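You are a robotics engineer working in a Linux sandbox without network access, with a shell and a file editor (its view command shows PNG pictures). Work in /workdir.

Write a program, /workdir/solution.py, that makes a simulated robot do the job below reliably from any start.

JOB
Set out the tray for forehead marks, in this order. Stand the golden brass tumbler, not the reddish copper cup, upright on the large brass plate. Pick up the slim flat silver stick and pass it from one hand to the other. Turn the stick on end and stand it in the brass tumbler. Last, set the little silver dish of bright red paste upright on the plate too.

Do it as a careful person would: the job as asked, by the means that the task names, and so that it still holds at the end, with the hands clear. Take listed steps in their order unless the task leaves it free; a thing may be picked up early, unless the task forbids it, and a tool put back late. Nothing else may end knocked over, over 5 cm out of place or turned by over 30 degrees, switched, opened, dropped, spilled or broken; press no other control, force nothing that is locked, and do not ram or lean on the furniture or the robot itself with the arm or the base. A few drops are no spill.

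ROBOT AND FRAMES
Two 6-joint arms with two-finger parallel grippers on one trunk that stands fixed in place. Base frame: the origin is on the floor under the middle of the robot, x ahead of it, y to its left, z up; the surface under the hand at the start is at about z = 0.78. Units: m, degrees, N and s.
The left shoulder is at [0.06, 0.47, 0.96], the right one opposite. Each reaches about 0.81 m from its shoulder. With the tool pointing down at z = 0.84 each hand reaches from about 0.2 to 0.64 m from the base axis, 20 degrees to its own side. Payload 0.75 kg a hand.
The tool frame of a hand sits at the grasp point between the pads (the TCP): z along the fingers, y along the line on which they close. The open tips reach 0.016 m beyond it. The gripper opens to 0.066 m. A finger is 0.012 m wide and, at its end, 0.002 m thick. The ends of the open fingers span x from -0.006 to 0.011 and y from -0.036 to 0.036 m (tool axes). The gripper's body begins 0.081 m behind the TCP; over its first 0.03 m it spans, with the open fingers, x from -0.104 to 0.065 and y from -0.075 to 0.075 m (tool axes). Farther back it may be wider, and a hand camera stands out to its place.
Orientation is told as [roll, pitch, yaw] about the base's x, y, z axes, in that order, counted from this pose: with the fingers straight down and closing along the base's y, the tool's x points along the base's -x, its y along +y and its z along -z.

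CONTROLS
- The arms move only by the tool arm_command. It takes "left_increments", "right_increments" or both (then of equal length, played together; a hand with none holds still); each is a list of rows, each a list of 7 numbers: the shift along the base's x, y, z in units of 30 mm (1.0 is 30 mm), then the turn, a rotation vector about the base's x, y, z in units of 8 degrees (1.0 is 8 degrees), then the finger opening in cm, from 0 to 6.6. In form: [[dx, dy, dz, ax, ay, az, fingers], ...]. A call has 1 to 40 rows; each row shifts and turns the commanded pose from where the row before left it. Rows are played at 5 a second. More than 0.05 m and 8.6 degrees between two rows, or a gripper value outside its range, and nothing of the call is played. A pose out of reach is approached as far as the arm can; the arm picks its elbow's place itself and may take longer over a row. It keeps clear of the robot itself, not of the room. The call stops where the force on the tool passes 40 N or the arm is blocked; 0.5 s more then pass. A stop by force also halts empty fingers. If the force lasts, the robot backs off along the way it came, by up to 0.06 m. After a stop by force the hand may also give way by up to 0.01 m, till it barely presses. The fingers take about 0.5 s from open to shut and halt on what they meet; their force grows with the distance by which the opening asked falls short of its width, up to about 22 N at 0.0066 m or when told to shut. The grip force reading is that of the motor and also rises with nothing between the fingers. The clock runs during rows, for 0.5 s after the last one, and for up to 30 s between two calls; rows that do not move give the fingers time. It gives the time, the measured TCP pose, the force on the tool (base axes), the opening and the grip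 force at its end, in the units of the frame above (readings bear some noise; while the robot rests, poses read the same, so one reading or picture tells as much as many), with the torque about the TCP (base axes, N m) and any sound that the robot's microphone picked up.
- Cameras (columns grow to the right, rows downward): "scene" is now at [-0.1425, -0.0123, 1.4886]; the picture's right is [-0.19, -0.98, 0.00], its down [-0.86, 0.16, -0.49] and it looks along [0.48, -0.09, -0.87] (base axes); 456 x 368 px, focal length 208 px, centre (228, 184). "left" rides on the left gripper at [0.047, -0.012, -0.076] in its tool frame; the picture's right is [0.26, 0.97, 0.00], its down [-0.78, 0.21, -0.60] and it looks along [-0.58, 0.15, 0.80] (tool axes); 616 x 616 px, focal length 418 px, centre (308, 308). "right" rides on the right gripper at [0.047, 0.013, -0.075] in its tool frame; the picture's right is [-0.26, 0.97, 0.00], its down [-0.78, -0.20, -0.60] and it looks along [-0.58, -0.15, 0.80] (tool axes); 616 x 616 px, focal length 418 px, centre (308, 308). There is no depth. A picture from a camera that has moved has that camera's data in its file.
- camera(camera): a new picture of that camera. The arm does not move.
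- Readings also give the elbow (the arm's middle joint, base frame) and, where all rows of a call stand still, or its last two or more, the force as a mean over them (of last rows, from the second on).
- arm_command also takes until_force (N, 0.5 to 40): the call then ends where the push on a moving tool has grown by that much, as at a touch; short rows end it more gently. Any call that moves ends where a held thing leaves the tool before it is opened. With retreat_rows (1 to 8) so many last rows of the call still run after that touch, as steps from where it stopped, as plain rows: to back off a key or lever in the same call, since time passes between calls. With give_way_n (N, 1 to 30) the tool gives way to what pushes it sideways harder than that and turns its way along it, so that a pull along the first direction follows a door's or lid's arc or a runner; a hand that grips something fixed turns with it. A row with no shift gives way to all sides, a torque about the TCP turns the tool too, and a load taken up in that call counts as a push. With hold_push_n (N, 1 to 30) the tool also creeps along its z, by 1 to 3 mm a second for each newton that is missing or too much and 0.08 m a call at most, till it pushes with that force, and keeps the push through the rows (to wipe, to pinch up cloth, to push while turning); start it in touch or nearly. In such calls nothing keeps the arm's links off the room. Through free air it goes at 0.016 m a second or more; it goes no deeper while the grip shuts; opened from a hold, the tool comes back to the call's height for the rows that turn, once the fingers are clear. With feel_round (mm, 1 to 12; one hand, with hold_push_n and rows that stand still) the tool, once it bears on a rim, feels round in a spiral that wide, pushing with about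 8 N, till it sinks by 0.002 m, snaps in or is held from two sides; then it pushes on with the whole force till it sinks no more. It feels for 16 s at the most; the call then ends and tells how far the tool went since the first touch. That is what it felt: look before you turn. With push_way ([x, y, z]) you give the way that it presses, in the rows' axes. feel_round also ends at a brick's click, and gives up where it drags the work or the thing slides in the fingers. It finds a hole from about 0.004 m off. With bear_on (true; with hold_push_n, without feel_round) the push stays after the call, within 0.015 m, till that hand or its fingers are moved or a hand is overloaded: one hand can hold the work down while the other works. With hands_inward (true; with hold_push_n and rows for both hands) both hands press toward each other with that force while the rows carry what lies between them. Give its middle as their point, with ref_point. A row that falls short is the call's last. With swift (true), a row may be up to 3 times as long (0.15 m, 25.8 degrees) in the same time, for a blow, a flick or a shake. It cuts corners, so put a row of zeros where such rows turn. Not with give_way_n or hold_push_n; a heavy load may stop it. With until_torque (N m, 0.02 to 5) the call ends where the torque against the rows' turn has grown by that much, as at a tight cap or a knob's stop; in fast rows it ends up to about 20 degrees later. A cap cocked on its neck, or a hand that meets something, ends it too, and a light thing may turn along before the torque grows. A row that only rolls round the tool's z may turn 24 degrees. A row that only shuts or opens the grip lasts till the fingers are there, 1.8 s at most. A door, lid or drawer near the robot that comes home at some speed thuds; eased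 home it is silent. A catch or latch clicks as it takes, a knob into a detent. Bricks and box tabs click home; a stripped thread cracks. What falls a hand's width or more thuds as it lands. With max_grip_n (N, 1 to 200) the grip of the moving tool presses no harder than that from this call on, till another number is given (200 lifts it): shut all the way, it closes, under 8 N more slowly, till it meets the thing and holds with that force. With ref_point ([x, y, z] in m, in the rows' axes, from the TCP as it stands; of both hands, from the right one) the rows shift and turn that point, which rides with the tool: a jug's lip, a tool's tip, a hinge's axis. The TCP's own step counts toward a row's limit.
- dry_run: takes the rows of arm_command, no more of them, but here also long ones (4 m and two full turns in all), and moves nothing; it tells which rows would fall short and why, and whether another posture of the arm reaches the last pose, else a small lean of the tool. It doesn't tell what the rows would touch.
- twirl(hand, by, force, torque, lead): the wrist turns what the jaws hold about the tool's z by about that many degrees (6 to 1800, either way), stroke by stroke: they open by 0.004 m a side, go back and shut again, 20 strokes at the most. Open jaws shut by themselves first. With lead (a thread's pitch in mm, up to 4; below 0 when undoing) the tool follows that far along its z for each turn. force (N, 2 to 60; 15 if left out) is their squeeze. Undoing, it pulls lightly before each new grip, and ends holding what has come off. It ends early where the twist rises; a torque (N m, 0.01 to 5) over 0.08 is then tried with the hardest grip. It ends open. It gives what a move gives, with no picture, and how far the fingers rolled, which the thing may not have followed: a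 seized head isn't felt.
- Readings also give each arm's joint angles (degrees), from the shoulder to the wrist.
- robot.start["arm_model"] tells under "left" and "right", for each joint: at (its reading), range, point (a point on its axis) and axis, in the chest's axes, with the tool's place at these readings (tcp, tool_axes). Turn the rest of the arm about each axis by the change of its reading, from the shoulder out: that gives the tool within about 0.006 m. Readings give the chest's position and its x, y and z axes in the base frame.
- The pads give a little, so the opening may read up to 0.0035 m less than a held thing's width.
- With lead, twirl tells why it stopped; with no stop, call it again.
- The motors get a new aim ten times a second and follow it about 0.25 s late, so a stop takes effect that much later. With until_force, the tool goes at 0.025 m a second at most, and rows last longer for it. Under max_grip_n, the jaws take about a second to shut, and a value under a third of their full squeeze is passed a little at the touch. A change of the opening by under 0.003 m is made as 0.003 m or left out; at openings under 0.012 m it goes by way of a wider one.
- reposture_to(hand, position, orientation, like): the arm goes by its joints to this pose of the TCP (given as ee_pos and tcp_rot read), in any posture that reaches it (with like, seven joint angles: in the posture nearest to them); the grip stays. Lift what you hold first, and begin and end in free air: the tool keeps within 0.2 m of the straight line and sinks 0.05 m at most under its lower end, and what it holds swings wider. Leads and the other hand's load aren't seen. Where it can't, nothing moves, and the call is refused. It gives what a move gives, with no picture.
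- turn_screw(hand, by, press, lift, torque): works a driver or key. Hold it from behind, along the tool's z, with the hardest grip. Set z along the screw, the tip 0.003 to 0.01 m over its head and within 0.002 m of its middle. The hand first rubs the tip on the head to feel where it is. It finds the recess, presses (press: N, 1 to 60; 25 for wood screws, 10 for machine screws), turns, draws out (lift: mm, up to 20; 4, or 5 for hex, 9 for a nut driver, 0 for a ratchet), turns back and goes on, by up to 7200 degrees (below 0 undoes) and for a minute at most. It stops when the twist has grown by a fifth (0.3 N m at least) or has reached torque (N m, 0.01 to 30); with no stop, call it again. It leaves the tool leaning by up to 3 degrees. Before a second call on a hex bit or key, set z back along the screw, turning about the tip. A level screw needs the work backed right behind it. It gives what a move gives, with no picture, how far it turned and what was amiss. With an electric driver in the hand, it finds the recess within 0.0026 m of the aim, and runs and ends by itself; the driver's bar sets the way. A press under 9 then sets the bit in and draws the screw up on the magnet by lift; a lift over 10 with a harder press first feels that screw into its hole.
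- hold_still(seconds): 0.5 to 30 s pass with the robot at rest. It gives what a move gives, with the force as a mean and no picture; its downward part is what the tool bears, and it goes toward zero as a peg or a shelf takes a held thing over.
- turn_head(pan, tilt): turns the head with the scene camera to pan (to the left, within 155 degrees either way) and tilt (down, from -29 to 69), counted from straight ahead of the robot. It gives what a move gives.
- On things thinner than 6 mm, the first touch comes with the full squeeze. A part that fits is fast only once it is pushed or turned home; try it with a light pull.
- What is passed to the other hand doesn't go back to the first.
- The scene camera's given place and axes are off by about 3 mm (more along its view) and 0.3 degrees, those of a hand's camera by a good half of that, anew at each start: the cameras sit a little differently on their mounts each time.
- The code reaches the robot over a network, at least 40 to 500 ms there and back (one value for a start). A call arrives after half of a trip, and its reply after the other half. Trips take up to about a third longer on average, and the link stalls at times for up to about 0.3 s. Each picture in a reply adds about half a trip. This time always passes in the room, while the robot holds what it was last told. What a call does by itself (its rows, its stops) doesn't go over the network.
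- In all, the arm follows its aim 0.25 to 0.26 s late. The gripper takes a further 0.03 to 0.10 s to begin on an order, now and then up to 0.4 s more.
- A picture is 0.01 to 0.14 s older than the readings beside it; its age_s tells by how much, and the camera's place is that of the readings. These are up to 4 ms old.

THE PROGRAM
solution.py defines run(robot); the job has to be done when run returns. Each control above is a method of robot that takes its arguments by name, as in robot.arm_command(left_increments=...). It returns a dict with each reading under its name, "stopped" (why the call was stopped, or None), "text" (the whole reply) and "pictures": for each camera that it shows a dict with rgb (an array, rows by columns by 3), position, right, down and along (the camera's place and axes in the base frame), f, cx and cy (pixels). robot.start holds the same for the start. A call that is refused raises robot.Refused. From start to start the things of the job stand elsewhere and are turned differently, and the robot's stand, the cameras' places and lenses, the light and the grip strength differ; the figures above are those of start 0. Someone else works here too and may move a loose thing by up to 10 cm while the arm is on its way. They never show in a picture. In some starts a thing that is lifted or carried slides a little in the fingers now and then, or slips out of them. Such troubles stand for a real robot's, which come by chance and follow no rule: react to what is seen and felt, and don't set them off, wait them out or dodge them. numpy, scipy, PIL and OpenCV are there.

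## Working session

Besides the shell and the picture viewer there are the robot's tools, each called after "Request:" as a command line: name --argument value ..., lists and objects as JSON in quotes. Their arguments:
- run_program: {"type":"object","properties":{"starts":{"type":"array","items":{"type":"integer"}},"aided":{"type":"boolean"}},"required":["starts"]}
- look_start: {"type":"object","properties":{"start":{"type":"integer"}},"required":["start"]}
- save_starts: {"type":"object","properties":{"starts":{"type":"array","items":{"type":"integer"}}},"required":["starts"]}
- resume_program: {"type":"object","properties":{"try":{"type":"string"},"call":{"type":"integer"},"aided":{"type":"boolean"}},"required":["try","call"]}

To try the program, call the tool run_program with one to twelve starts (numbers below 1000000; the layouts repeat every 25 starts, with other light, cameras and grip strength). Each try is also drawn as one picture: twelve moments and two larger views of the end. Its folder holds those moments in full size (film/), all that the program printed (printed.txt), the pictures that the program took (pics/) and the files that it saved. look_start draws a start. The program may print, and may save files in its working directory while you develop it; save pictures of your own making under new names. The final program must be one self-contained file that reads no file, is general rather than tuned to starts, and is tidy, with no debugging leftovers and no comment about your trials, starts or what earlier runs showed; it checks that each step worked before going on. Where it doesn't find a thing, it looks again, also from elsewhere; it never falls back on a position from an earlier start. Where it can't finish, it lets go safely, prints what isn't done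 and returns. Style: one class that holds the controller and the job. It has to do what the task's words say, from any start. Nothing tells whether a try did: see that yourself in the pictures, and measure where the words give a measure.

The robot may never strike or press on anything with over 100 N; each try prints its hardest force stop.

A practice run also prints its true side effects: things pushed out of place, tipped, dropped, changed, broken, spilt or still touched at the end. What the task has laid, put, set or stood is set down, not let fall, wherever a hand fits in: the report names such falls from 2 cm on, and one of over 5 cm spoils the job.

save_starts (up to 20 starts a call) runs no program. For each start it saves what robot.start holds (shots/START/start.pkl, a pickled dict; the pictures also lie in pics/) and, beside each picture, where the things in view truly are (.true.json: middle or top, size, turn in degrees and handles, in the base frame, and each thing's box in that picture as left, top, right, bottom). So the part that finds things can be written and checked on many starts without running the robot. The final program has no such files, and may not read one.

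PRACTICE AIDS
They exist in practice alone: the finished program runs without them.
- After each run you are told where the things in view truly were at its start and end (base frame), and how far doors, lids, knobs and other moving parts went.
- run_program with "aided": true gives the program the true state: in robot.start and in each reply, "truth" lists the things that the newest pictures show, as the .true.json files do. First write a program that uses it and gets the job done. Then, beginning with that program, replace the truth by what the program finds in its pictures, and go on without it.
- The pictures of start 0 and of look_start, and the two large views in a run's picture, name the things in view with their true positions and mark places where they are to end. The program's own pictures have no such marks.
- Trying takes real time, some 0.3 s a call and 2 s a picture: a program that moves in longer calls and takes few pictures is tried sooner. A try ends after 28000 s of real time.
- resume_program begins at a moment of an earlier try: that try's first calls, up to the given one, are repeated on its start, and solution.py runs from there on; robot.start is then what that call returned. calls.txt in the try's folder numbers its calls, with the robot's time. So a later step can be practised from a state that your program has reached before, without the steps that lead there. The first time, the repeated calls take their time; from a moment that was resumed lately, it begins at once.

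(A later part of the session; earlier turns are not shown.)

Request:
run_program --starts '[101,102,103,104,105,106,107,108,109,110,111,112]'

```text
start 101: the program ran to its end; ended at 298 s after 220 calls; force stops 0; side effects: none; picture: runs/020_start101/film.png
truly, at the start (base frame, m): brass tumbler middle [0.305, 0.34, 0.826], turned 152.0 degrees; brass offering plate middle [0.4, 0.05, 0.792], turned -90.0 degrees; silver tilak stick middle [0.391, -0.229, 0.784], turned -172.0 degrees; kumkum paste dish middle [0.497, -0.153, 0.786], turned -72.0 degrees; steel water jug middle [0.6, 0.17, 0.843], turned -90.0 degrees; soap paste dish middle [0.56, 0.272, 0.787], turned -90.0 degrees; copper cup middle [0.59, 0.05, 0.818], turned -90.0 degrees; white tube rack middle [0.568, 0.475, 0.9], turned -88.0 degrees; sponge middle [0.6, -0.13, 0.796]; shallow white basket middle [0.568, 0.475, 0.953], turned -88.0 degrees; top right drawer unit drawer middle [0.493, 0.098, 0.659], slid to 0.0 (shut 0.0, open 0.47)
truly, at the end (base frame, m): brass tumbler middle [0.369, 0.079, 0.831], turned 151.0 degrees; brass offering plate middle [0.398, 0.049, 0.792], turned -91.0 degrees; silver tilak stick middle [0.366, 0.082, 0.84], turned -40.0 degrees; kumkum paste dish middle [0.427, 0.019, 0.791], turned -72.0 degrees; white tube rack middle [0.568, 0.475, 0.9], turned -88.0 degrees; shallow white basket middle [0.568, 0.475, 0.953], turned -88.0 degrees; soap paste dish middle [0.56, 0.272, 0.787], turned -90.0 degrees; steel water jug middle [0.6, 0.17, 0.843], turned -90.0 degrees
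truly, parts that move: top right drawer unit drawer slides from 0 (shut) to 470 (open) mm: 0 at the start, 0 to 0 on the way, 0 at the end; second right drawer unit drawer slides from 0 (shut) to 470 (open) mm: 0 at the start, 0 to 0 on the way, 0 at the end; casket lid turns from 0 (shut) to 105 (open) degrees: -0 at the start, -0 to -0 on the way, -0 at the end
Setback: the stick is not where it was

start 102: the program ran to its end; ended at 349 s after 223 calls; force stops 0; side effects: none; picture: runs/020_start102/film.png
truly, at the start (base frame, m): brass tumbler middle [0.382, 0.294, 0.826], turned 36.0 degrees; brass offering plate middle [0.424, 0.014, 0.792], turned -2.0 degrees; silver tilak stick middle [0.361, -0.149, 0.784], turned -13.0 degrees; kumkum paste dish middle [0.477, -0.196, 0.786], turned 175.0 degrees; white tube rack middle [0.617, 0.425, 0.9], turned -88.0 degrees; shallow white basket middle [0.617, 0.425, 0.953], turned -88.0 degrees; soap paste dish middle [0.61, 0.222, 0.787], turned -90.0 degrees; steel water jug middle [0.65, 0.12, 0.843], turned -90.0 degrees; copper cup middle [0.64, 0.0, 0.818], turned -90.0 degrees
truly, at the end (base frame, m): brass tumbler middle [0.39, 0.042, 0.831], turned 42.0 degrees; brass offering plate middle [0.423, 0.013, 0.792], turned -3.0 degrees; silver tilak stick middle [0.383, 0.05, 0.842], turned -44.0 degrees; kumkum paste dish middle [0.451, -0.013, 0.791], turned 175.0 degrees; white tube rack middle [0.617, 0.425, 0.9], turned -88.0 degrees; shallow white basket middle [0.617, 0.425, 0.953], turned -88.0 degrees; soap paste dish middle [0.61, 0.222, 0.787], turned -90.0 degrees
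truly, parts that move: top right drawer unit drawer slides from 0 (shut) to 470 (open) mm: 0 at the start, 0 to 0 on the way, 0 at the end; second right drawer unit drawer slides from 0 (shut) to 470 (open) mm: 0 at the start, 0 to 0 on the way, 0 at the end; casket lid turns from 0 (shut) to 105 (open) degrees: -0 at the start, -0 to -0 on the way, -0 at the end

start 103: the program ran to its end; ended at 360 s after 262 calls; force stops 0; side effects: none; picture: runs/020_start103/film.png
truly, at the start (base frame, m): brass tumbler middle [0.378, 0.205, 0.826], turned 84.0 degrees; brass offering plate middle [0.304, 0.03, 0.792], turned 6.0 degrees; silver tilak stick middle [0.229, -0.199, 0.784], turned 90.0 degrees; kumkum paste dish middle [0.398, -0.164, 0.786], turned 157.0 degrees; steel water jug middle [0.55, 0.17, 0.843], turned -90.0 degrees; soap paste dish middle [0.51, 0.272, 0.787], turned -90.0 degrees; copper cup middle [0.54, 0.05, 0.818], turned -90.0 degrees; white tube rack middle [0.518, 0.475, 0.9], turned -88.0 degrees; sponge middle [0.55, -0.13, 0.796]; shallow white basket middle [0.518, 0.475, 0.953], turned -88.0 degrees; alcove light switch rocker middle [0.69, 0.231, 1.263], turned to 7.0 degrees (shut -7.0, open 7.0)
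truly, at the end (base frame, m): brass tumbler middle [0.284, 0.063, 0.831], turned 82.0 degrees; brass offering plate middle [0.302, 0.029, 0.792], turned 5.0 degrees; silver tilak stick middle [0.279, 0.074, 0.842], turned -67.0 degrees; kumkum paste dish middle [0.319, -0.006, 0.791], turned 153.0 degrees; white tube rack middle [0.518, 0.475, 0.9], turned -88.0 degrees; shallow white basket middle [0.518, 0.475, 0.953], turned -88.0 degrees; soap paste dish middle [0.51, 0.272, 0.787], turned -90.0 degrees; steel water jug middle [0.55, 0.17, 0.843], turned -90.0 degrees; sponge middle [0.55, -0.13, 0.796]; copper cup middle [0.54, 0.05, 0.818], turned -90.0 degrees
truly, parts that move: alcove light switch rocker turns from -7 (shut) to 7 (open) degrees: 7 at the start, 7 to 7 on the way, 7 at the end; casket lid turns from 0 (shut) to 105 (open) degrees: -0 at the start, -0 to -0 on the way, -0 at the end
Setback: the dish is not where it was
Setback: stopped in row 7 (right hand): the held thing left the tool; the commanded pose is now the measured one

start 104: the program ran to its end; ended at 264 s after 207 calls; force stops 0; side effects: none; picture: runs/020_start104/film.png
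truly, at the start (base frame, m): brass tumbler middle [0.387, 0.193, 0.826], turned 105.0 degrees; brass offering plate middle [0.4, 0.0, 0.792], turned -90.0 degrees; silver tilak stick middle [0.317, -0.25, 0.784], turned -8.0 degrees; kumkum paste dish middle [0.467, -0.192, 0.786], turned 27.0 degrees; steel water jug middle [0.6, 0.12, 0.843], turned -90.0 degrees; soap paste dish middle [0.56, 0.222, 0.787], turned -90.0 degrees; white tube rack middle [0.567, 0.425, 0.9], turned -88.0 degrees; shallow white basket middle [0.567, 0.425, 0.953], turned -88.0 degrees; sponge middle [0.6, -0.18, 0.796]; copper cup middle [0.59, 0.0, 0.818], turned -90.0 degrees; top right drawer unit drawer middle [0.493, 0.048, 0.659], slid to 0.0 (shut 0.0, open 0.47)
truly, at the end (base frame, m): brass tumbler middle [0.376, 0.035, 0.831], turned 96.0 degrees; brass offering plate middle [0.396, -0.002, 0.792], turned -91.0 degrees; silver tilak stick middle [0.372, 0.043, 0.841], turned -55.0 degrees; kumkum paste dish middle [0.419, -0.037, 0.791], turned 24.0 degrees; white tube rack middle [0.567, 0.425, 0.9], turned -88.0 degrees; shallow white basket middle [0.567, 0.425, 0.953], turned -88.0 degrees; soap paste dish middle [0.56, 0.222, 0.787], turned -90.0 degrees; steel water jug middle [0.6, 0.12, 0.843], turned -90.0 degrees; sponge middle [0.6, -0.18, 0.796]
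truly, parts that move: top right drawer unit drawer slides from 0 (shut) to 470 (open) mm: 0 at the start, 0 to 0 on the way, 0 at the end; casket lid turns from 0 (shut) to 105 (open) degrees: -0 at the start, -0 to -0 on the way, -0 at the end

start 105: the program ran to its end; ended at 269 s after 211 calls; force stops 0; side effects: none; picture: runs/020_start105/film.png
truly, at the start (base frame, m): brass tumbler middle [0.412, 0.273, 0.826], turned 53.0 degrees; brass offering plate middle [0.343, 0.058, 0.792], turned 85.0 degrees; silver tilak stick middle [0.313, -0.12, 0.784], turned -22.0 degrees; kumkum paste dish middle [0.472, -0.228, 0.786], turned -95.0 degrees; white tube rack middle [0.567, 0.425, 0.9], turned -88.0 degrees; shallow white basket middle [0.567, 0.425, 0.953], turned -88.0 degrees; soap paste dish middle [0.56, 0.222, 0.787], turned -90.0 degrees; steel water jug middle [0.6, 0.12, 0.843], turned -90.0 degrees; copper cup middle [0.59, 0.0, 0.818], turned -90.0 degrees; alcove light switch rocker middle [0.74, 0.182, 1.263], turned to 7.0 degrees (shut -7.0, open 7.0); steel water pot middle [0.686, 0.368, 0.813], turned -90.0 degrees
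truly, at the end (base frame, m): brass tumbler middle [0.322, 0.095, 0.831], turned 52.0 degrees; brass offering plate middle [0.343, 0.057, 0.792], turned 85.0 degrees; silver tilak stick middle [0.316, 0.105, 0.842], turned -57.0 degrees; kumkum paste dish middle [0.351, 0.029, 0.791], turned -88.0 degrees; white tube rack middle [0.567, 0.425, 0.9], turned -88.0 degrees; shallow white basket middle [0.567, 0.425, 0.953], turned -88.0 degrees; soap paste dish middle [0.56, 0.222, 0.787], turned -90.0 degrees; steel water jug middle [0.6, 0.12, 0.843], turned -90.0 degrees; sponge middle [0.6, -0.18, 0.796]
truly, parts that move: alcove light switch rocker turns from -7 (shut) to 7 (open) degrees: 7 at the start, 7 to 7 on the way, 7 at the end; top right drawer unit drawer slides from 0 (shut) to 470 (open) mm: 0 at the start, 0 to 0 on the way, 0 at the end; casket lid turns from 0 (shut) to 105 (open) degrees: -0 at the start, -0 to -0 on the way, -0 at the end; second right drawer unit drawer slides from 0 (shut) to 470 (open) mm: 0 at the start, 0 to 0 on the way, 0 at the end

start 106: the program ran to its end; ended at 281 s after 221 calls; force stops 0; side effects: none; picture: runs/020_start106/film.png
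truly, at the start (base frame, m): brass tumbler middle [0.304, 0.341, 0.826], turned -90.0 degrees; brass offering plate middle [0.35, 0.05, 0.792], turned -90.0 degrees; silver tilak stick middle [0.256, -0.134, 0.784], turned -90.0 degrees; kumkum paste dish middle [0.391, -0.18, 0.786], turned 84.0 degrees; white tube rack middle [0.518, 0.475, 0.9], turned -88.0 degrees; shallow white basket middle [0.518, 0.475, 0.953], turned -88.0 degrees; steel water jug middle [0.55, 0.17, 0.843], turned -90.0 degrees; soap paste dish middle [0.51, 0.272, 0.787], turned -90.0 degrees; copper cup middle [0.54, 0.05, 0.818], turned -90.0 degrees; sponge middle [0.55, -0.13, 0.796]; alcove light switch rocker middle [0.69, 0.231, 1.263], turned to 7.0 degrees (shut -7.0, open 7.0); steel water pot middle [0.636, 0.418, 0.813], turned -90.0 degrees
truly, at the end (base frame, m): brass tumbler middle [0.322, 0.085, 0.831], turned -91.0 degrees; brass offering plate middle [0.349, 0.049, 0.792], turned -90.0 degrees; silver tilak stick middle [0.317, 0.093, 0.841], turned -48.0 degrees; kumkum paste dish middle [0.376, 0.018, 0.791], turned 75.0 degrees; white tube rack middle [0.518, 0.475, 0.9], turned -88.0 degrees; shallow white basket middle [0.518, 0.475, 0.953], turned -88.0 degrees; soap paste dish middle [0.51, 0.272, 0.787], turned -90.0 degrees; steel water jug middle [0.55, 0.17, 0.843], turned -90.0 degrees; sponge middle [0.55, -0.13, 0.796]; copper cup middle [0.54, 0.05, 0.818], turned -90.0 degrees
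truly, parts that move: alcove light switch rocker turns from -7 (shut) to 7 (open) degrees: 7 at the start, 7 to 7 on the way, 7 at the end; top right drawer unit drawer slides from 0 (shut) to 470 (open) mm: 0 at the start, 0 to 0 on the way, 0 at the end; casket lid turns from 0 (shut) to 105 (open) degrees: -0 at the start, -0 to -0 on the way, -0 at the end
Setback: the tumbler is not where it was

start 107: the program ran to its end; ended at 273 s after 216 calls; force stops 0; side effects: none; picture: runs/020_start107/film.png
truly, at the start (base frame, m): brass tumbler middle [0.343, 0.147, 0.826], turned -170.0 degrees; brass offering plate middle [0.395, -0.04, 0.792], turned -179.0 degrees; silver tilak stick middle [0.312, -0.239, 0.784], turned 105.0 degrees; kumkum paste dish middle [0.49, -0.287, 0.786], turned 58.0 degrees; sponge middle [0.6, -0.23, 0.796]; copper cup middle [0.59, -0.05, 0.818], turned -90.0 degrees; steel water jug middle [0.6, 0.07, 0.843], turned -90.0 degrees; soap paste dish middle [0.56, 0.172, 0.787], turned -90.0 degrees; white tube rack middle [0.568, 0.375, 0.9], turned -88.0 degrees; shallow white basket middle [0.568, 0.375, 0.953], turned -88.0 degrees
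truly, at the end (base frame, m): brass tumbler middle [0.377, -0.003, 0.831], turned -169.0 degrees; brass offering plate middle [0.397, -0.041, 0.792], turned -179.0 degrees; silver tilak stick middle [0.372, 0.007, 0.842], turned -64.0 degrees; kumkum paste dish middle [0.417, -0.08, 0.791], turned 59.0 degrees; white tube rack middle [0.568, 0.375, 0.9], turned -88.0 degrees; shallow white basket middle [0.568, 0.375, 0.953], turned -88.0 degrees; soap paste dish middle [0.56, 0.172, 0.787], turned -90.0 degrees; sponge middle [0.6, -0.23, 0.796]; steel water jug middle [0.6, 0.07, 0.843], turned -90.0 degrees
truly, parts that move: top right drawer unit drawer slides from 0 (shut) to 470 (open) mm: 0 at the start, 0 to 0 on the way, 0 at the end; casket lid turns from 0 (shut) to 105 (open) degrees: -0 at the start, -0 to -0 on the way, -0 at the end

start 108: the program ran to its end; ended at 331 s after 224 calls; force stops 0; side effects: none; picture: runs/020_start108/film.png
truly, at the start (base frame, m): brass tumbler middle [0.357, 0.193, 0.826], turned 77.0 degrees; brass offering plate middle [0.368, 0.015, 0.792], turned 177.0 degrees; silver tilak stick middle [0.34, -0.192, 0.784], turned -29.0 degrees; kumkum paste dish middle [0.491, -0.204, 0.786], turned 97.0 degrees; sponge middle [0.6, -0.18, 0.796]; copper cup middle [0.59, 0.0, 0.818], turned -90.0 degrees; steel water jug middle [0.6, 0.12, 0.843], turned -90.0 degrees; soap paste dish middle [0.56, 0.222, 0.787], turned -90.0 degrees
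truly, at the end (base frame, m): brass tumbler middle [0.344, 0.049, 0.831], turned 77.0 degrees; brass offering plate middle [0.367, 0.014, 0.792], turned 177.0 degrees; silver tilak stick middle [0.337, 0.056, 0.841], turned -52.0 degrees; kumkum paste dish middle [0.388, -0.022, 0.791], turned 102.0 degrees; white tube rack middle [0.567, 0.425, 0.9], turned -88.0 degrees; shallow white basket middle [0.567, 0.425, 0.953], turned -88.0 degrees; soap paste dish middle [0.56, 0.222, 0.787], turned -90.0 degrees; steel water jug middle [0.6, 0.12, 0.843], turned -90.0 degrees; sponge middle [0.6, -0.18, 0.796]
truly, parts that move: top right drawer unit drawer slides from 0 (shut) to 470 (open) mm: 0 at the start, 0 to 0 on the way, 0 at the end; second right drawer unit drawer slides from 0 (shut) to 470 (open) mm: 0 at the start, 0 to 0 on the way, 0 at the end; casket lid turns from 0 (shut) to 105 (open) degrees: -0 at the start, -0 to -0 on the way, -0 at the end

start 109: the program ran to its end; ended at 291 s after 222 calls; force stops 0; side effects: none; picture: runs/020_start109/film.png
truly, at the start (base frame, m): brass tumbler middle [0.459, 0.359, 0.826], turned 94.0 degrees; brass offering plate middle [0.45, 0.05, 0.792], turned -90.0 degrees; silver tilak stick middle [0.458, -0.186, 0.784], turned 115.0 degrees; kumkum paste dish middle [0.538, -0.176, 0.786], turned 105.0 degrees; white tube rack middle [0.618, 0.475, 0.9], turned -88.0 degrees; steel water jug middle [0.65, 0.17, 0.843], turned -90.0 degrees; soap paste dish middle [0.61, 0.272, 0.787], turned -90.0 degrees; shallow white basket middle [0.618, 0.475, 0.953], turned -88.0 degrees; copper cup middle [0.64, 0.05, 0.818], turned -90.0 degrees
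truly, at the end (base frame, m): brass tumbler middle [0.417, 0.068, 0.831], turned 94.0 degrees; brass offering plate middle [0.446, 0.045, 0.792], turned -91.0 degrees; silver tilak stick middle [0.412, 0.077, 0.841], turned -46.0 degrees; kumkum paste dish middle [0.479, 0.022, 0.791], turned 99.0 degrees; white tube rack middle [0.618, 0.475, 0.9], turned -88.0 degrees; shallow white basket middle [0.618, 0.475, 0.953], turned -88.0 degrees; soap paste dish middle [0.61, 0.272, 0.787], turned -90.0 degrees; steel water jug middle [0.65, 0.17, 0.843], turned -90.0 degrees
truly, parts that move: top right drawer unit drawer slides from 0 (shut) to 470 (open) mm: 0 at the start, 0 to 0 on the way, 0 at the end; second right drawer unit drawer slides from 0 (shut) to 470 (open) mm: 0 at the start, 0 to 0 on the way, 0 at the end; casket lid turns from 0 (shut) to 105 (open) degrees: -0 at the start, -0 to -0 on the way, -0 at the end

start 110: the program ran to its end; ended at 347 s after 214 calls; force stops 0; side effects: none; picture: runs/020_start110/film.png
truly, at the start (base frame, m): brass tumbler middle [0.361, 0.217, 0.826], turned 109.0 degrees; brass offering plate middle [0.345, 0.009, 0.792], turned 167.0 degrees; silver tilak stick middle [0.315, -0.206, 0.784], turned 85.0 degrees; kumkum paste dish middle [0.486, -0.237, 0.786], turned -23.0 degrees; steel water jug middle [0.6, 0.12, 0.843], turned -90.0 degrees; soap paste dish middle [0.56, 0.222, 0.787], turned -90.0 degrees; white tube rack middle [0.567, 0.425, 0.9], turned -88.0 degrees; sponge middle [0.6, -0.18, 0.796]; copper cup middle [0.59, 0.0, 0.818], turned -90.0 degrees; shallow white basket middle [0.567, 0.425, 0.953], turned -88.0 degrees; top right drawer unit drawer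 middle [0.493, 0.048, 0.659], slid to 0.0 (shut 0.0, open 0.47)
truly, at the end (base frame, m): brass tumbler middle [0.322, 0.04, 0.831], turned 109.0 degrees; brass offering plate middle [0.342, 0.008, 0.792], turned 166.0 degrees; silver tilak stick middle [0.316, 0.046, 0.841], turned -49.0 degrees; kumkum paste dish middle [0.361, -0.028, 0.791], turned -26.0 degrees; white tube rack middle [0.567, 0.425, 0.9], turned -88.0 degrees; shallow white basket middle [0.567, 0.425, 0.953], turned -88.0 degrees; soap paste dish middle [0.56, 0.222, 0.787], turned -90.0 degrees; steel water jug middle [0.6, 0.12, 0.843], turned -90.0 degrees; sponge middle [0.6, -0.18, 0.796]
truly, parts that move: top right drawer unit drawer slides from 0 (shut) to 470 (open) mm: 0 at the start, 0 to 0 on the way, 0 at the end; second right drawer unit drawer slides from 0 (shut) to 470 (open) mm: 0 at the start, 0 to 0 on the way, 0 at the end

start 111: the program ran to its end; ended at 336 s after 225 calls; force stops 0; side effects: none; picture: runs/020_start111/film.png
truly, at the start (base frame, m): brass tumbler middle [0.291, 0.128, 0.826], turned 122.0 degrees; brass offering plate middle [0.4, -0.05, 0.792], turned -90.0 degrees; silver tilak stick middle [0.369, -0.289, 0.784], turned 100.0 degrees; kumkum paste dish middle [0.478, -0.32, 0.786], turned -110.0 degrees; sponge middle [0.6, -0.23, 0.796]; steel water jug middle [0.6, 0.07, 0.843], turned -90.0 degrees; copper cup middle [0.59, -0.05, 0.818], turned -90.0 degrees; soap paste dish middle [0.56, 0.172, 0.787], turned -90.0 degrees; white tube rack middle [0.568, 0.375, 0.9], turned -88.0 degrees; shallow white basket middle [0.568, 0.375, 0.953], turned -88.0 degrees; top right drawer unit drawer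 middle [0.493, -0.002, 0.659], slid to 0.0 (shut 0.0, open 0.47)
truly, at the end (base frame, m): brass tumbler middle [0.386, -0.025, 0.831], turned 129.0 degrees; brass offering plate middle [0.4, -0.051, 0.792], turned -90.0 degrees; silver tilak stick middle [0.377, -0.022, 0.841], turned -58.0 degrees; kumkum paste dish middle [0.418, -0.076, 0.791], turned -115.0 degrees; white tube rack middle [0.568, 0.375, 0.9], turned -88.0 degrees; shallow white basket middle [0.568, 0.375, 0.953], turned -88.0 degrees; soap paste dish middle [0.56, 0.172, 0.787], turned -90.0 degrees; sponge middle [0.6, -0.23, 0.796]; steel water jug middle [0.6, 0.07, 0.843], turned -90.0 degrees
truly, parts that move: top right drawer unit drawer slides from 0 (shut) to 470 (open) mm: 0 at the start, 0 to 0 on the way, 0 at the end; second right drawer unit drawer slides from 0 (shut) to 470 (open) mm: 0 at the start, 0 to 0 on the way, 0 at the end; casket lid turns from 0 (shut) to 105 (open) degrees: -0 at the start, -0 to -0 on the way, -0 at the end

start 112: the program ran to its end; ended at 286 s after 208 calls; force stops 0; side effects: none; picture: runs/020_start112/film.png
truly, at the start (base frame, m): brass tumbler middle [0.423, 0.182, 0.826], turned -133.0 degrees; brass offering plate middle [0.4, 0.0, 0.792], turned -90.0 degrees; silver tilak stick middle [0.309, -0.227, 0.784], turned -78.0 degrees; kumkum paste dish middle [0.433, -0.195, 0.786], turned 169.0 degrees; sponge middle [0.6, -0.18, 0.796]; copper cup middle [0.59, 0.0, 0.818], turned -90.0 degrees; steel water jug middle [0.6, 0.12, 0.843], turned -90.0 degrees; soap paste dish middle [0.56, 0.222, 0.787], turned -90.0 degrees
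truly, at the end (base frame, m): brass tumbler middle [0.374, 0.031, 0.831], turned -130.0 degrees; brass offering plate middle [0.4, -0.001, 0.792], turned -90.0 degrees; silver tilak stick middle [0.367, 0.034, 0.84], turned -52.0 degrees; kumkum paste dish middle [0.421, -0.028, 0.791], turned 169.0 degrees; white tube rack middle [0.567, 0.425, 0.9], turned -88.0 degrees; shallow white basket middle [0.567, 0.425, 0.953], turned -88.0 degrees; soap paste dish middle [0.56, 0.222, 0.787], turned -90.0 degrees; steel water jug middle [0.6, 0.12, 0.843], turned -90.0 degrees; sponge middle [0.6, -0.18, 0.796]
truly, parts that move: top right drawer unit drawer slides from 0 (shut) to 470 (open) mm: 0 at the start, 0 to 0 on the way, 0 at the end; casket lid turns from 0 (shut) to 105 (open) degrees: -0 at the start, -0 to -0 on the way, -0 at the end; second right drawer unit drawer slides from 0 (shut) to 470 (open) mm: 0 at the start, 0 to 0 on the way, 0 at the end
```

View /workdir/runs/020_start103/film.png

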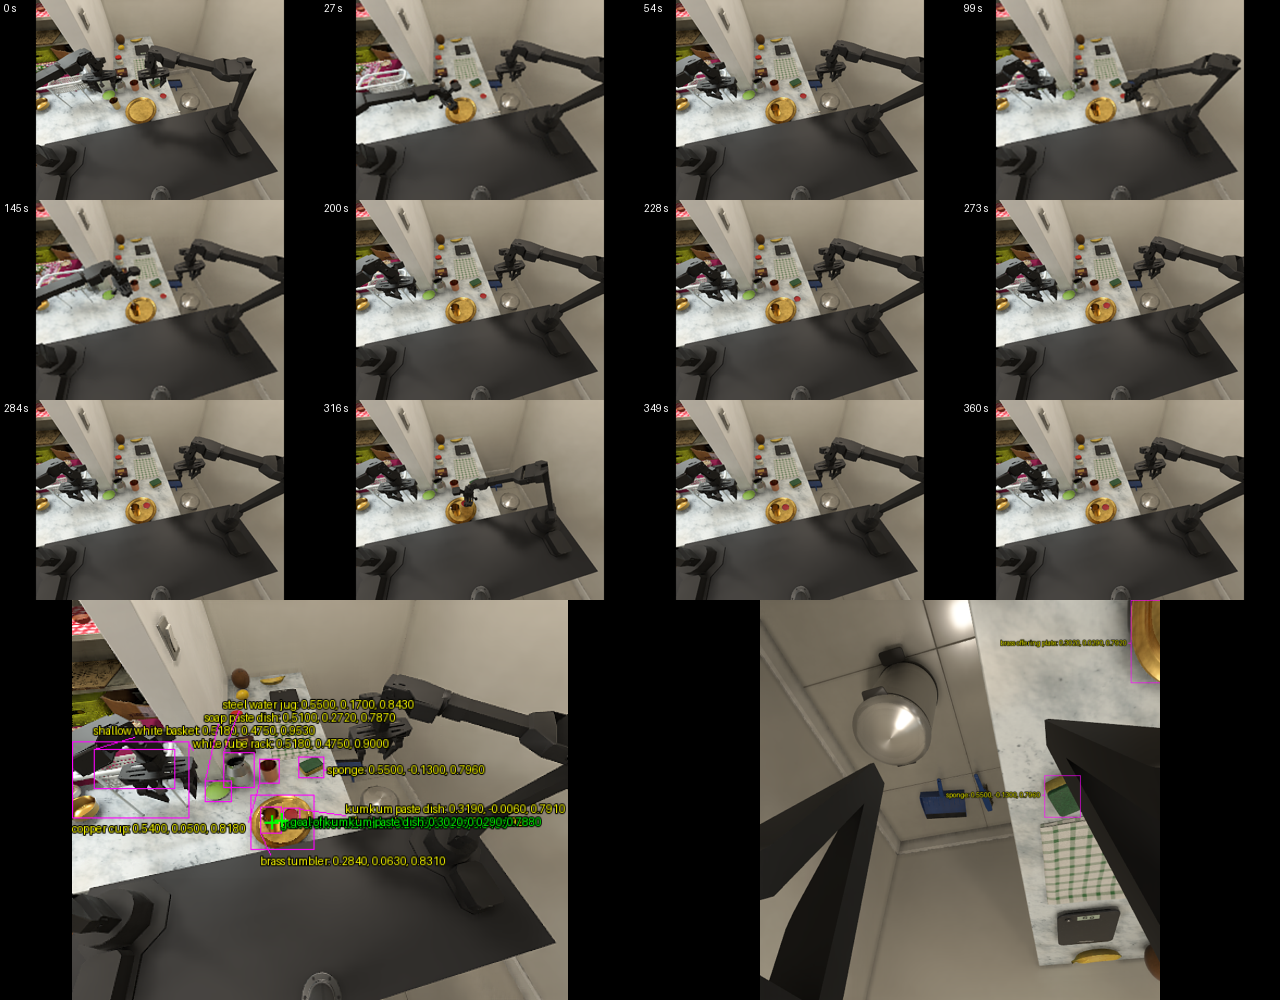

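Request:
run_program --starts '[113,114,115,116,117,118,119,120,121,122,123,124]'

```text
start 113: the program ran to its end; ended at 289 s after 213 calls; force stops 0; side effects: none; picture: runs/021_start113/film.png
truly, at the start (base frame, m): brass tumbler middle [0.474, 0.239, 0.826], turned 11.0 degrees; brass offering plate middle [0.45, 0.0, 0.792], turned -90.0 degrees; silver tilak stick middle [0.514, -0.15, 0.784], turned 168.0 degrees; kumkum paste dish middle [0.502, -0.213, 0.786], turned -99.0 degrees; sponge middle [0.65, -0.18, 0.796]; copper cup middle [0.64, 0.0, 0.818], turned -90.0 degrees
truly, at the end (base frame, m): brass tumbler middle [0.426, 0.029, 0.831], turned 13.0 degrees; brass offering plate middle [0.448, -0.001, 0.792], turned -91.0 degrees; silver tilak stick middle [0.416, 0.035, 0.842], turned -54.0 degrees; kumkum paste dish middle [0.478, -0.041, 0.791], turned -103.0 degrees; white tube rack middle [0.617, 0.425, 0.9], turned -88.0 degrees; shallow white basket middle [0.617, 0.425, 0.953], turned -88.0 degrees; soap paste dish middle [0.61, 0.222, 0.787], turned -90.0 degrees
truly, parts that move: top right drawer unit drawer slides from 0 (shut) to 470 (open) mm: 0 at the start, 0 to 0 on the way, 0 at the end; casket lid turns from 0 (shut) to 105 (open) degrees: -0 at the start, -0 to -0 on the way, -0 at the end; second right drawer unit drawer slides from 0 (shut) to 470 (open) mm: 0 at the start, 0 to 0 on the way, 0 at the end

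start 114: the program ran to its end; ended at 363 s after 237 calls; force stops 0; side effects: none; picture: runs/021_start114/film.png
truly, at the start (base frame, m): brass tumbler middle [0.302, 0.297, 0.826], turned 139.0 degrees; brass offering plate middle [0.35, 0.05, 0.792], turned -90.0 degrees; silver tilak stick middle [0.22, -0.2, 0.784], turned 119.0 degrees; kumkum paste dish middle [0.382, -0.141, 0.786], turned -110.0 degrees; steel water jug middle [0.55, 0.17, 0.843], turned -90.0 degrees; soap paste dish middle [0.51, 0.272, 0.787], turned -90.0 degrees; white tube rack middle [0.517, 0.475, 0.9], turned -88.0 degrees; shallow white basket middle [0.517, 0.475, 0.953], turned -88.0 degrees; copper cup middle [0.54, 0.05, 0.818], turned -90.0 degrees; sponge middle [0.55, -0.13, 0.796]; steel water pot middle [0.636, 0.418, 0.813], turned -90.0 degrees
truly, at the end (base frame, m): brass tumbler middle [0.322, 0.075, 0.831], turned 118.0 degrees; brass offering plate middle [0.348, 0.048, 0.792], turned -91.0 degrees; silver tilak stick middle [0.319, 0.079, 0.84], turned -79.0 degrees; kumkum paste dish middle [0.374, 0.02, 0.791], turned -110.0 degrees; white tube rack middle [0.517, 0.475, 0.9], turned -88.0 degrees; shallow white basket middle [0.517, 0.475, 0.953], turned -88.0 degrees; soap paste dish middle [0.51, 0.272, 0.787], turned -90.0 degrees; steel water jug middle [0.55, 0.17, 0.843], turned -90.0 degrees; sponge middle [0.55, -0.13, 0.796]; copper cup middle [0.54, 0.05, 0.818], turned -90.0 degrees
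truly, parts that move: casket lid turns from 0 (shut) to 105 (open) degrees: -0 at the start, -0 to -0 on the way, -0 at the end

start 115: the program ran to its end; ended at 331 s after 203 calls; force stops 0; side effects: none; picture: runs/021_start115/film.png
truly, at the start (base frame, m): brass tumbler middle [0.253, 0.228, 0.826], turned -108.0 degrees; brass offering plate middle [0.35, 0.0, 0.792], turned -90.0 degrees; silver tilak stick middle [0.422, -0.176, 0.784], turned -136.0 degrees; kumkum paste dish middle [0.423, -0.263, 0.786], turned 88.0 degrees; steel water jug middle [0.55, 0.12, 0.843], turned -90.0 degrees; copper cup middle [0.54, 0.0, 0.818], turned -90.0 degrees; soap paste dish middle [0.51, 0.222, 0.787], turned -90.0 degrees; sponge middle [0.55, -0.18, 0.796]; white tube rack middle [0.518, 0.425, 0.9], turned -88.0 degrees; shallow white basket middle [0.518, 0.425, 0.953], turned -88.0 degrees
truly, at the end (base frame, m): brass tumbler middle [0.325, 0.031, 0.831], turned -102.0 degrees; brass offering plate middle [0.347, -0.002, 0.792], turned -91.0 degrees; silver tilak stick middle [0.32, 0.04, 0.841], turned -59.0 degrees; kumkum paste dish middle [0.37, -0.036, 0.791], turned 78.0 degrees; white tube rack middle [0.518, 0.425, 0.9], turned -88.0 degrees; shallow white basket middle [0.518, 0.425, 0.953], turned -88.0 degrees; soap paste dish middle [0.51, 0.222, 0.787], turned -90.0 degrees; steel water jug middle [0.55, 0.12, 0.843], turned -90.0 degrees; sponge middle [0.55, -0.18, 0.796]; steel water pot middle [0.636, 0.368, 0.813], turned -90.0 degrees; copper cup middle [0.54, 0.0, 0.818], turned -90.0 degrees
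truly, parts that move: top right drawer unit drawer slides from 0 (shut) to 470 (open) mm: 0 at the start, 0 to 0 on the way, 0 at the end; casket lid turns from 0 (shut) to 105 (open) degrees: -0 at the start, -0 to -0 on the way, -0 at the end

start 116: the program ran to its end; ended at 300 s after 229 calls; force stops 0; side effects: none; picture: runs/021_start116/film.png
truly, at the start (base frame, m): brass tumbler middle [0.394, 0.239, 0.826], turned 121.0 degrees; brass offering plate middle [0.4, 0.05, 0.792], turned -90.0 degrees; silver tilak stick middle [0.395, -0.142, 0.784], turned -93.0 degrees; kumkum paste dish middle [0.492, -0.132, 0.786], turned -178.0 degrees; steel water jug middle [0.6, 0.17, 0.843], turned -90.0 degrees; soap paste dish middle [0.56, 0.272, 0.787], turned -90.0 degrees; white tube rack middle [0.568, 0.475, 0.9], turned -88.0 degrees; shallow white basket middle [0.568, 0.475, 0.953], turned -88.0 degrees; copper cup middle [0.59, 0.05, 0.818], turned -90.0 degrees; sponge middle [0.6, -0.13, 0.796]; alcove light switch rocker middle [0.74, 0.231, 1.263], turned to 7.0 degrees (shut -7.0, open 7.0); top right drawer unit drawer middle [0.493, 0.098, 0.659], slid to 0.0 (shut 0.0, open 0.47)
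truly, at the end (base frame, m): brass tumbler middle [0.38, 0.08, 0.831], turned 123.0 degrees; brass offering plate middle [0.401, 0.049, 0.792], turned -90.0 degrees; silver tilak stick middle [0.371, 0.09, 0.842], turned -52.0 degrees; kumkum paste dish middle [0.429, 0.012, 0.791], turned -176.0 degrees; white tube rack middle [0.568, 0.475, 0.9], turned -88.0 degrees; shallow white basket middle [0.568, 0.475, 0.953], turned -88.0 degrees; soap paste dish middle [0.56, 0.272, 0.787], turned -90.0 degrees; steel water jug middle [0.6, 0.17, 0.843], turned -90.0 degrees
truly, parts that move: alcove light switch rocker turns from -7 (shut) to 7 (open) degrees: 7 at the start, 7 to 7 on the way, 7 at the end; top right drawer unit drawer slides from 0 (shut) to 470 (open) mm: 0 at the start, 0 to 0 on the way, 0 at the end; casket lid turns from 0 (shut) to 105 (open) degrees: -0 at the start, -0 to -0 on the way, -0 at the end; second right drawer unit drawer slides from 0 (shut) to 470 (open) mm: 0 at the start, 0 to 0 on the way, 0 at the end

start 117: the program ran to its end; ended at 272 s after 205 calls; force stops 0; side effects: none; picture: runs/021_start117/film.png
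truly, at the start (base frame, m): brass tumbler middle [0.382, 0.245, 0.826], turned -175.0 degrees; brass offering plate middle [0.343, -0.036, 0.792], turned -87.0 degrees; silver tilak stick middle [0.32, -0.299, 0.784], turned -77.0 degrees; kumkum paste dish middle [0.504, -0.24, 0.786], turned 85.0 degrees; steel water jug middle [0.6, 0.07, 0.843], turned -90.0 degrees; soap paste dish middle [0.56, 0.172, 0.787], turned -90.0 degrees; copper cup middle [0.59, -0.05, 0.818], turned -90.0 degrees; sponge middle [0.6, -0.23, 0.796]; white tube rack middle [0.567, 0.375, 0.9], turned -88.0 degrees; shallow white basket middle [0.567, 0.375, 0.953], turned -88.0 degrees
truly, at the end (base frame, m): brass tumbler middle [0.312, -0.011, 0.831], turned -173.0 degrees; brass offering plate middle [0.343, -0.036, 0.792], turned -87.0 degrees; silver tilak stick middle [0.305, -0.003, 0.841], turned -54.0 degrees; kumkum paste dish middle [0.376, -0.068, 0.791], turned 85.0 degrees; white tube rack middle [0.567, 0.375, 0.9], turned -88.0 degrees; shallow white basket middle [0.567, 0.375, 0.953], turned -88.0 degrees; soap paste dish middle [0.56, 0.172, 0.787], turned -90.0 degrees; sponge middle [0.6, -0.23, 0.796]; steel water jug middle [0.6, 0.07, 0.843], turned -90.0 degrees
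truly, parts that move: top right drawer unit drawer slides from 0 (shut) to 470 (open) mm: 0 at the start, 0 to 0 on the way, 0 at the end; second right drawer unit drawer slides from 0 (shut) to 470 (open) mm: 0 at the start, 0 to 0 on the way, 0 at the end; casket lid turns from 0 (shut) to 105 (open) degrees: -0 at the start, -0 to -0 on the way, -0 at the end

start 118: the program ran to its end; ended at 331 s after 213 calls; force stops 0; side effects: none; picture: runs/021_start118/film.png
truly, at the start (base frame, m): brass tumbler middle [0.424, 0.301, 0.826], turned 162.0 degrees; brass offering plate middle [0.45, 0.0, 0.792], turned -90.0 degrees; silver tilak stick middle [0.411, -0.221, 0.784], turned -108.0 degrees; kumkum paste dish middle [0.49, -0.265, 0.786], turned -126.0 degrees; soap paste dish middle [0.61, 0.222, 0.787], turned -90.0 degrees; white tube rack middle [0.617, 0.425, 0.9], turned -88.0 degrees; steel water jug middle [0.65, 0.12, 0.843], turned -90.0 degrees; shallow white basket middle [0.617, 0.425, 0.953], turned -88.0 degrees; copper cup middle [0.64, 0.0, 0.818], turned -90.0 degrees
truly, at the end (base frame, m): brass tumbler middle [0.425, 0.031, 0.831], turned 163.0 degrees; brass offering plate middle [0.449, -0.001, 0.792], turned -91.0 degrees; silver tilak stick middle [0.428, 0.039, 0.84], turned -60.0 degrees; kumkum paste dish middle [0.468, -0.032, 0.791], turned -119.0 degrees; white tube rack middle [0.617, 0.425, 0.9], turned -88.0 degrees; shallow white basket middle [0.617, 0.425, 0.953], turned -88.0 degrees; soap paste dish middle [0.61, 0.222, 0.787], turned -90.0 degrees
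truly, parts that move: top right drawer unit drawer slides from 0 (shut) to 470 (open) mm: 0 at the start, 0 to 0 on the way, 0 at the end; second right drawer unit drawer slides from 0 (shut) to 470 (open) mm: 0 at the start, 0 to 0 on the way, 0 at the end; casket lid turns from 0 (shut) to 105 (open) degrees: -0 at the start, -0 to -0 on the way, -0 at the end; third right drawer unit drawer slides from 0 (shut) to 470 (open) mm: 0 at the start, 0 to 0 on the way, 0 at the end

start 119: the program ran to its end; ended at 307 s after 205 calls; force stops 0; side effects: none; picture: runs/021_start119/film.png
truly, at the start (base frame, m): brass tumbler middle [0.317, 0.28, 0.826], turned -77.0 degrees; brass offering plate middle [0.35, 0.05, 0.792], turned -90.0 degrees; silver tilak stick middle [0.263, -0.186, 0.784], turned -64.0 degrees; kumkum paste dish middle [0.439, -0.16, 0.786], turned -143.0 degrees; steel water jug middle [0.55, 0.17, 0.843], turned -90.0 degrees; soap paste dish middle [0.51, 0.272, 0.787], turned -90.0 degrees; copper cup middle [0.54, 0.05, 0.818], turned -90.0 degrees; white tube rack middle [0.517, 0.475, 0.9], turned -88.0 degrees; shallow white basket middle [0.517, 0.475, 0.953], turned -88.0 degrees; sponge middle [0.55, -0.13, 0.796]; alcove light switch rocker middle [0.69, 0.232, 1.263], turned to 7.0 degrees (shut -7.0, open 7.0)
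truly, at the end (base frame, m): brass tumbler middle [0.328, 0.078, 0.831], turned -77.0 degrees; brass offering plate middle [0.35, 0.049, 0.792], turned -90.0 degrees; silver tilak stick middle [0.322, 0.085, 0.841], turned -67.0 degrees; kumkum paste dish middle [0.372, 0.019, 0.791], turned -151.0 degrees; white tube rack middle [0.517, 0.475, 0.9], turned -88.0 degrees; shallow white basket middle [0.517, 0.475, 0.953], turned -88.0 degrees; soap paste dish middle [0.51, 0.272, 0.787], turned -90.0 degrees; steel water jug middle [0.55, 0.17, 0.843], turned -90.0 degrees; sponge middle [0.55, -0.13, 0.796]; copper cup middle [0.54, 0.05, 0.818], turned -90.0 degrees
truly, parts that move: alcove light switch rocker turns from -7 (shut) to 7 (open) degrees: 7 at the start, 7 to 7 on the way, 7 at the end; casket lid turns from 0 (shut) to 105 (open) degrees: -0 at the start, -0 to -0 on the way, -0 at the end

start 120: the program ran to its end; ended at 320 s after 216 calls; force stops 0; side effects: none; picture: runs/021_start120/film.png
truly, at the start (base frame, m): brass tumbler middle [0.364, 0.179, 0.826], turned -67.0 degrees; brass offering plate middle [0.386, 0.002, 0.792], turned 95.0 degrees; silver tilak stick middle [0.295, -0.192, 0.784], turned -30.0 degrees; kumkum paste dish middle [0.398, -0.213, 0.786], turned 37.0 degrees; steel water jug middle [0.6, 0.12, 0.843], turned -90.0 degrees; soap paste dish middle [0.56, 0.222, 0.787], turned -90.0 degrees; copper cup middle [0.59, 0.0, 0.818], turned -90.0 degrees; white tube rack middle [0.567, 0.425, 0.9], turned -88.0 degrees; sponge middle [0.6, -0.18, 0.796]
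truly, at the end (base frame, m): brass tumbler middle [0.362, 0.03, 0.831], turned -61.0 degrees; brass offering plate middle [0.386, 0.002, 0.792], turned 95.0 degrees; silver tilak stick middle [0.356, 0.037, 0.841], turned -50.0 degrees; kumkum paste dish middle [0.407, -0.026, 0.791], turned 35.0 degrees; white tube rack middle [0.567, 0.425, 0.9], turned -88.0 degrees; shallow white basket middle [0.567, 0.425, 0.953], turned -88.0 degrees; soap paste dish middle [0.56, 0.222, 0.787], turned -90.0 degrees; steel water jug middle [0.6, 0.12, 0.843], turned -90.0 degrees; sponge middle [0.6, -0.18, 0.796]
truly, parts that move: top right drawer unit drawer slides from 0 (shut) to 470 (open) mm: 0 at the start, 0 to 0 on the way, 0 at the end; second right drawer unit drawer slides from 0 (shut) to 470 (open) mm: 0 at the start, 0 to 0 on the way, 0 at the end; casket lid turns from 0 (shut) to 105 (open) degrees: -0 at the start, -0 to -0 on the way, -0 at the end

start 121: the program ran to its end; ended at 292 s after 215 calls; force stops 0; side effects: none; picture: runs/021_start121/film.png
truly, at the start (base frame, m): brass tumbler middle [0.278, 0.232, 0.826], turned 160.0 degrees; brass offering plate middle [0.424, 0.036, 0.792], turned 90.0 degrees; silver tilak stick middle [0.436, -0.226, 0.784], turned 164.0 degrees; kumkum paste dish middle [0.442, -0.126, 0.786], turned -92.0 degrees; steel water jug middle [0.6, 0.17, 0.843], turned -90.0 degrees; soap paste dish middle [0.56, 0.272, 0.787], turned -90.0 degrees; copper cup middle [0.59, 0.05, 0.818], turned -90.0 degrees; white tube rack middle [0.567, 0.475, 0.9], turned -88.0 degrees; sponge middle [0.6, -0.13, 0.796]; shallow white basket middle [0.567, 0.475, 0.953], turned -88.0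 degrees; top right drawer unit drawer middle [0.493, 0.098, 0.659], slid to 0.0 (shut 0.0, open 0.47)
truly, at the end (base frame, m): brass tumbler middle [0.399, 0.063, 0.831], turned 162.0 degrees; brass offering plate middle [0.423, 0.035, 0.792], turned 90.0 degrees; silver tilak stick middle [0.395, 0.07, 0.841], turned -51.0 degrees; kumkum paste dish middle [0.445, 0.008, 0.791], turned -99.0 degrees; white tube rack middle [0.567, 0.475, 0.9], turned -88.0 degrees; shallow white basket middle [0.567, 0.475, 0.953], turned -88.0 degrees; soap paste dish middle [0.56, 0.272, 0.787], turned -90.0 degrees; steel water jug middle [0.6, 0.17, 0.843], turned -90.0 degrees
truly, parts that move: top right drawer unit drawer slides from 0 (shut) to 470 (open) mm: 0 at the start, 0 to 0 on the way, 0 at the end; second right drawer unit drawer slides from 0 (shut) to 470 (open) mm: 0 at the start, 0 to 0 on the way, 0 at the end; casket lid turns from 0 (shut) to 105 (open) degrees: -0 at the start, -0 to -0 on the way, -0 at the end

start 122: the program ran to its end; ended at 276 s after 209 calls; force stops 0; side effects: none; picture: runs/021_start122/film.png
truly, at the start (base frame, m): brass tumbler middle [0.418, 0.257, 0.826], turned 119.0 degrees; brass offering plate middle [0.375, 0.028, 0.792], turned 83.0 degrees; silver tilak stick middle [0.29, -0.241, 0.784], turned -97.0 degrees; kumkum paste dish middle [0.368, -0.194, 0.786], turned -95.0 degrees; white tube rack middle [0.567, 0.425, 0.9], turned -88.0 degrees; shallow white basket middle [0.567, 0.425, 0.953], turned -88.0 degrees; soap paste dish middle [0.56, 0.222, 0.787], turned -90.0 degrees; steel water jug middle [0.6, 0.12, 0.843], turned -90.0 degrees; sponge middle [0.6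, -0.18, 0.796]; copper cup middle [0.59, 0.0, 0.818], turned -90.0 degrees; alcove light switch rocker middle [0.74, 0.182, 1.263], turned to 7.0 degrees (shut -7.0, open 7.0); steel water pot middle [0.686, 0.368, 0.813], turned -90.0 degrees
truly, at the end (base frame, m): brass tumbler middle [0.345, 0.052, 0.831], turned 119.0 degrees; brass offering plate middle [0.378, 0.028, 0.792], turned 84.0 degrees; silver tilak stick middle [0.346, 0.052, 0.842], turned 118.0 degrees; kumkum paste dish middle [0.403, 0.0, 0.791], turned -98.0 degrees; white tube rack middle [0.567, 0.425, 0.9], turned -88.0 degrees; shallow white basket middle [0.567, 0.425, 0.953], turned -88.0 degrees; soap paste dish middle [0.56, 0.222, 0.787], turned -90.0 degrees; steel water jug middle [0.6, 0.12, 0.843], turned -90.0 degrees; sponge middle [0.6, -0.18, 0.796]
truly, parts that move: alcove light switch rocker turns from -7 (shut) to 7 (open) degrees: 7 at the start, 7 to 7 on the way, 7 at the end; top right drawer unit drawer slides from 0 (shut) to 470 (open) mm: 0 at the start, 0 to 0 on the way, 0 at the end; casket lid turns from 0 (shut) to 105 (open) degrees: -0 at the start, -0 to -0 on the way, -0 at the end; second right drawer unit drawer slides from 0 (shut) to 470 (open) mm: 0 at the start, 0 to 0 on the way, 0 at the end

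start 123: the program ran to its end; ended at 291 s after 214 calls; force stops 0; side effects: none; picture: runs/021_start123/film.png
truly, at the start (base frame, m): brass tumbler middle [0.402, 0.182, 0.826], turned 135.0 degrees; brass offering plate middle [0.426, -0.04, 0.792], turned 87.0 degrees; silver tilak stick middle [0.356, -0.242, 0.784], turned 93.0 degrees; kumkum paste dish middle [0.55, -0.225, 0.786], turned -74.0 degrees; copper cup middle [0.64, -0.05, 0.818], turned -90.0 degrees; sponge middle [0.65, -0.23, 0.796]; soap paste dish middle [0.61, 0.172, 0.787], turned -90.0 degrees; steel water jug middle [0.65, 0.07, 0.843], turned -90.0 degrees; white tube rack middle [0.617, 0.375, 0.9], turned -88.0 degrees
truly, at the end (base frame, m): brass tumbler middle [0.411, -0.009, 0.831], turned 139.0 degrees; brass offering plate middle [0.428, -0.041, 0.792], turned 88.0 degrees; silver tilak stick middle [0.406, -0.001, 0.841], turned -51.0 degrees; kumkum paste dish middle [0.457, -0.076, 0.791], turned -79.0 degrees; white tube rack middle [0.617, 0.375, 0.9], turned -88.0 degrees; shallow white basket middle [0.617, 0.375, 0.953], turned -88.0 degrees; soap paste dish middle [0.61, 0.172, 0.787], turned -90.0 degrees
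truly, parts that move: top right drawer unit drawer slides from 0 (shut) to 470 (open) mm: 0 at the start, 0 to 0 on the way, 0 at the end; second right drawer unit drawer slides from 0 (shut) to 470 (open) mm: 0 at the start, 0 to 0 on the way, 0 at the end; casket lid turns from 0 (shut) to 105 (open) degrees: -0 at the start, -0 to -0 on the way, -0 at the end

start 124: the program ran to its end; ended at 303 s after 219 calls; force stops 0; side effects: none; picture: runs/021_start124/film.png
truly, at the start (base frame, m): brass tumbler middle [0.415, 0.246, 0.826], turned -95.0 degrees; brass offering plate middle [0.346, 0.039, 0.792], turned -17.0 degrees; silver tilak stick middle [0.318, -0.193, 0.784], turned 171.0 degrees; kumkum paste dish middle [0.494, -0.179, 0.786], turned 101.0 degrees; steel water jug middle [0.6, 0.17, 0.843], turned -90.0 degrees; white tube rack middle [0.567, 0.475, 0.9], turned -88.0 degrees; soap paste dish middle [0.56, 0.272, 0.787], turned -90.0 degrees; shallow white basket middle [0.567, 0.475, 0.953], turned -88.0 degrees; sponge middle [0.6, -0.13, 0.796]; copper cup middle [0.59, 0.05, 0.818], turned -90.0 degrees; alcove light switch rocker middle [0.74, 0.232, 1.263], turned to 7.0 degrees (shut -7.0, open 7.0); top right drawer unit drawer middle [0.493, 0.098, 0.659], slid to 0.0 (shut 0.0, open 0.47)
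truly, at the end (base frame, m): brass tumbler middle [0.321, 0.07, 0.831], turned -94.0 degrees; brass offering plate middle [0.346, 0.038, 0.792], turned -17.0 degrees; silver tilak stick middle [0.316, 0.08, 0.842], turned -57.0 degrees; kumkum paste dish middle [0.372, 0.009, 0.791], turned 107.0 degrees; white tube rack middle [0.567, 0.475, 0.9], turned -88.0 degrees; shallow white basket middle [0.567, 0.475, 0.953], turned -88.0 degrees; soap paste dish middle [0.56, 0.272, 0.787], turned -90.0 degrees; steel water jug middle [0.6, 0.17, 0.843], turned -90.0 degrees
truly, parts that move: alcove light switch rocker turns from -7 (shut) to 7 (open) degrees: 7 at the start, 7 to 7 on the way, 7 at the end; top right drawer unit drawer slides from 0 (shut) to 470 (open) mm: 0 at the start, 0 to 0 on the way, 0 at the end; casket lid turns from 0 (shut) to 105 (open) degrees: -0 at the start, -0 to -0 on the way, -0 at the end; second right drawer unit drawer slides from 0 (shut) to 470 (open) mm: 0 at the start, 0 to 0 on the way, 0 at the end
```

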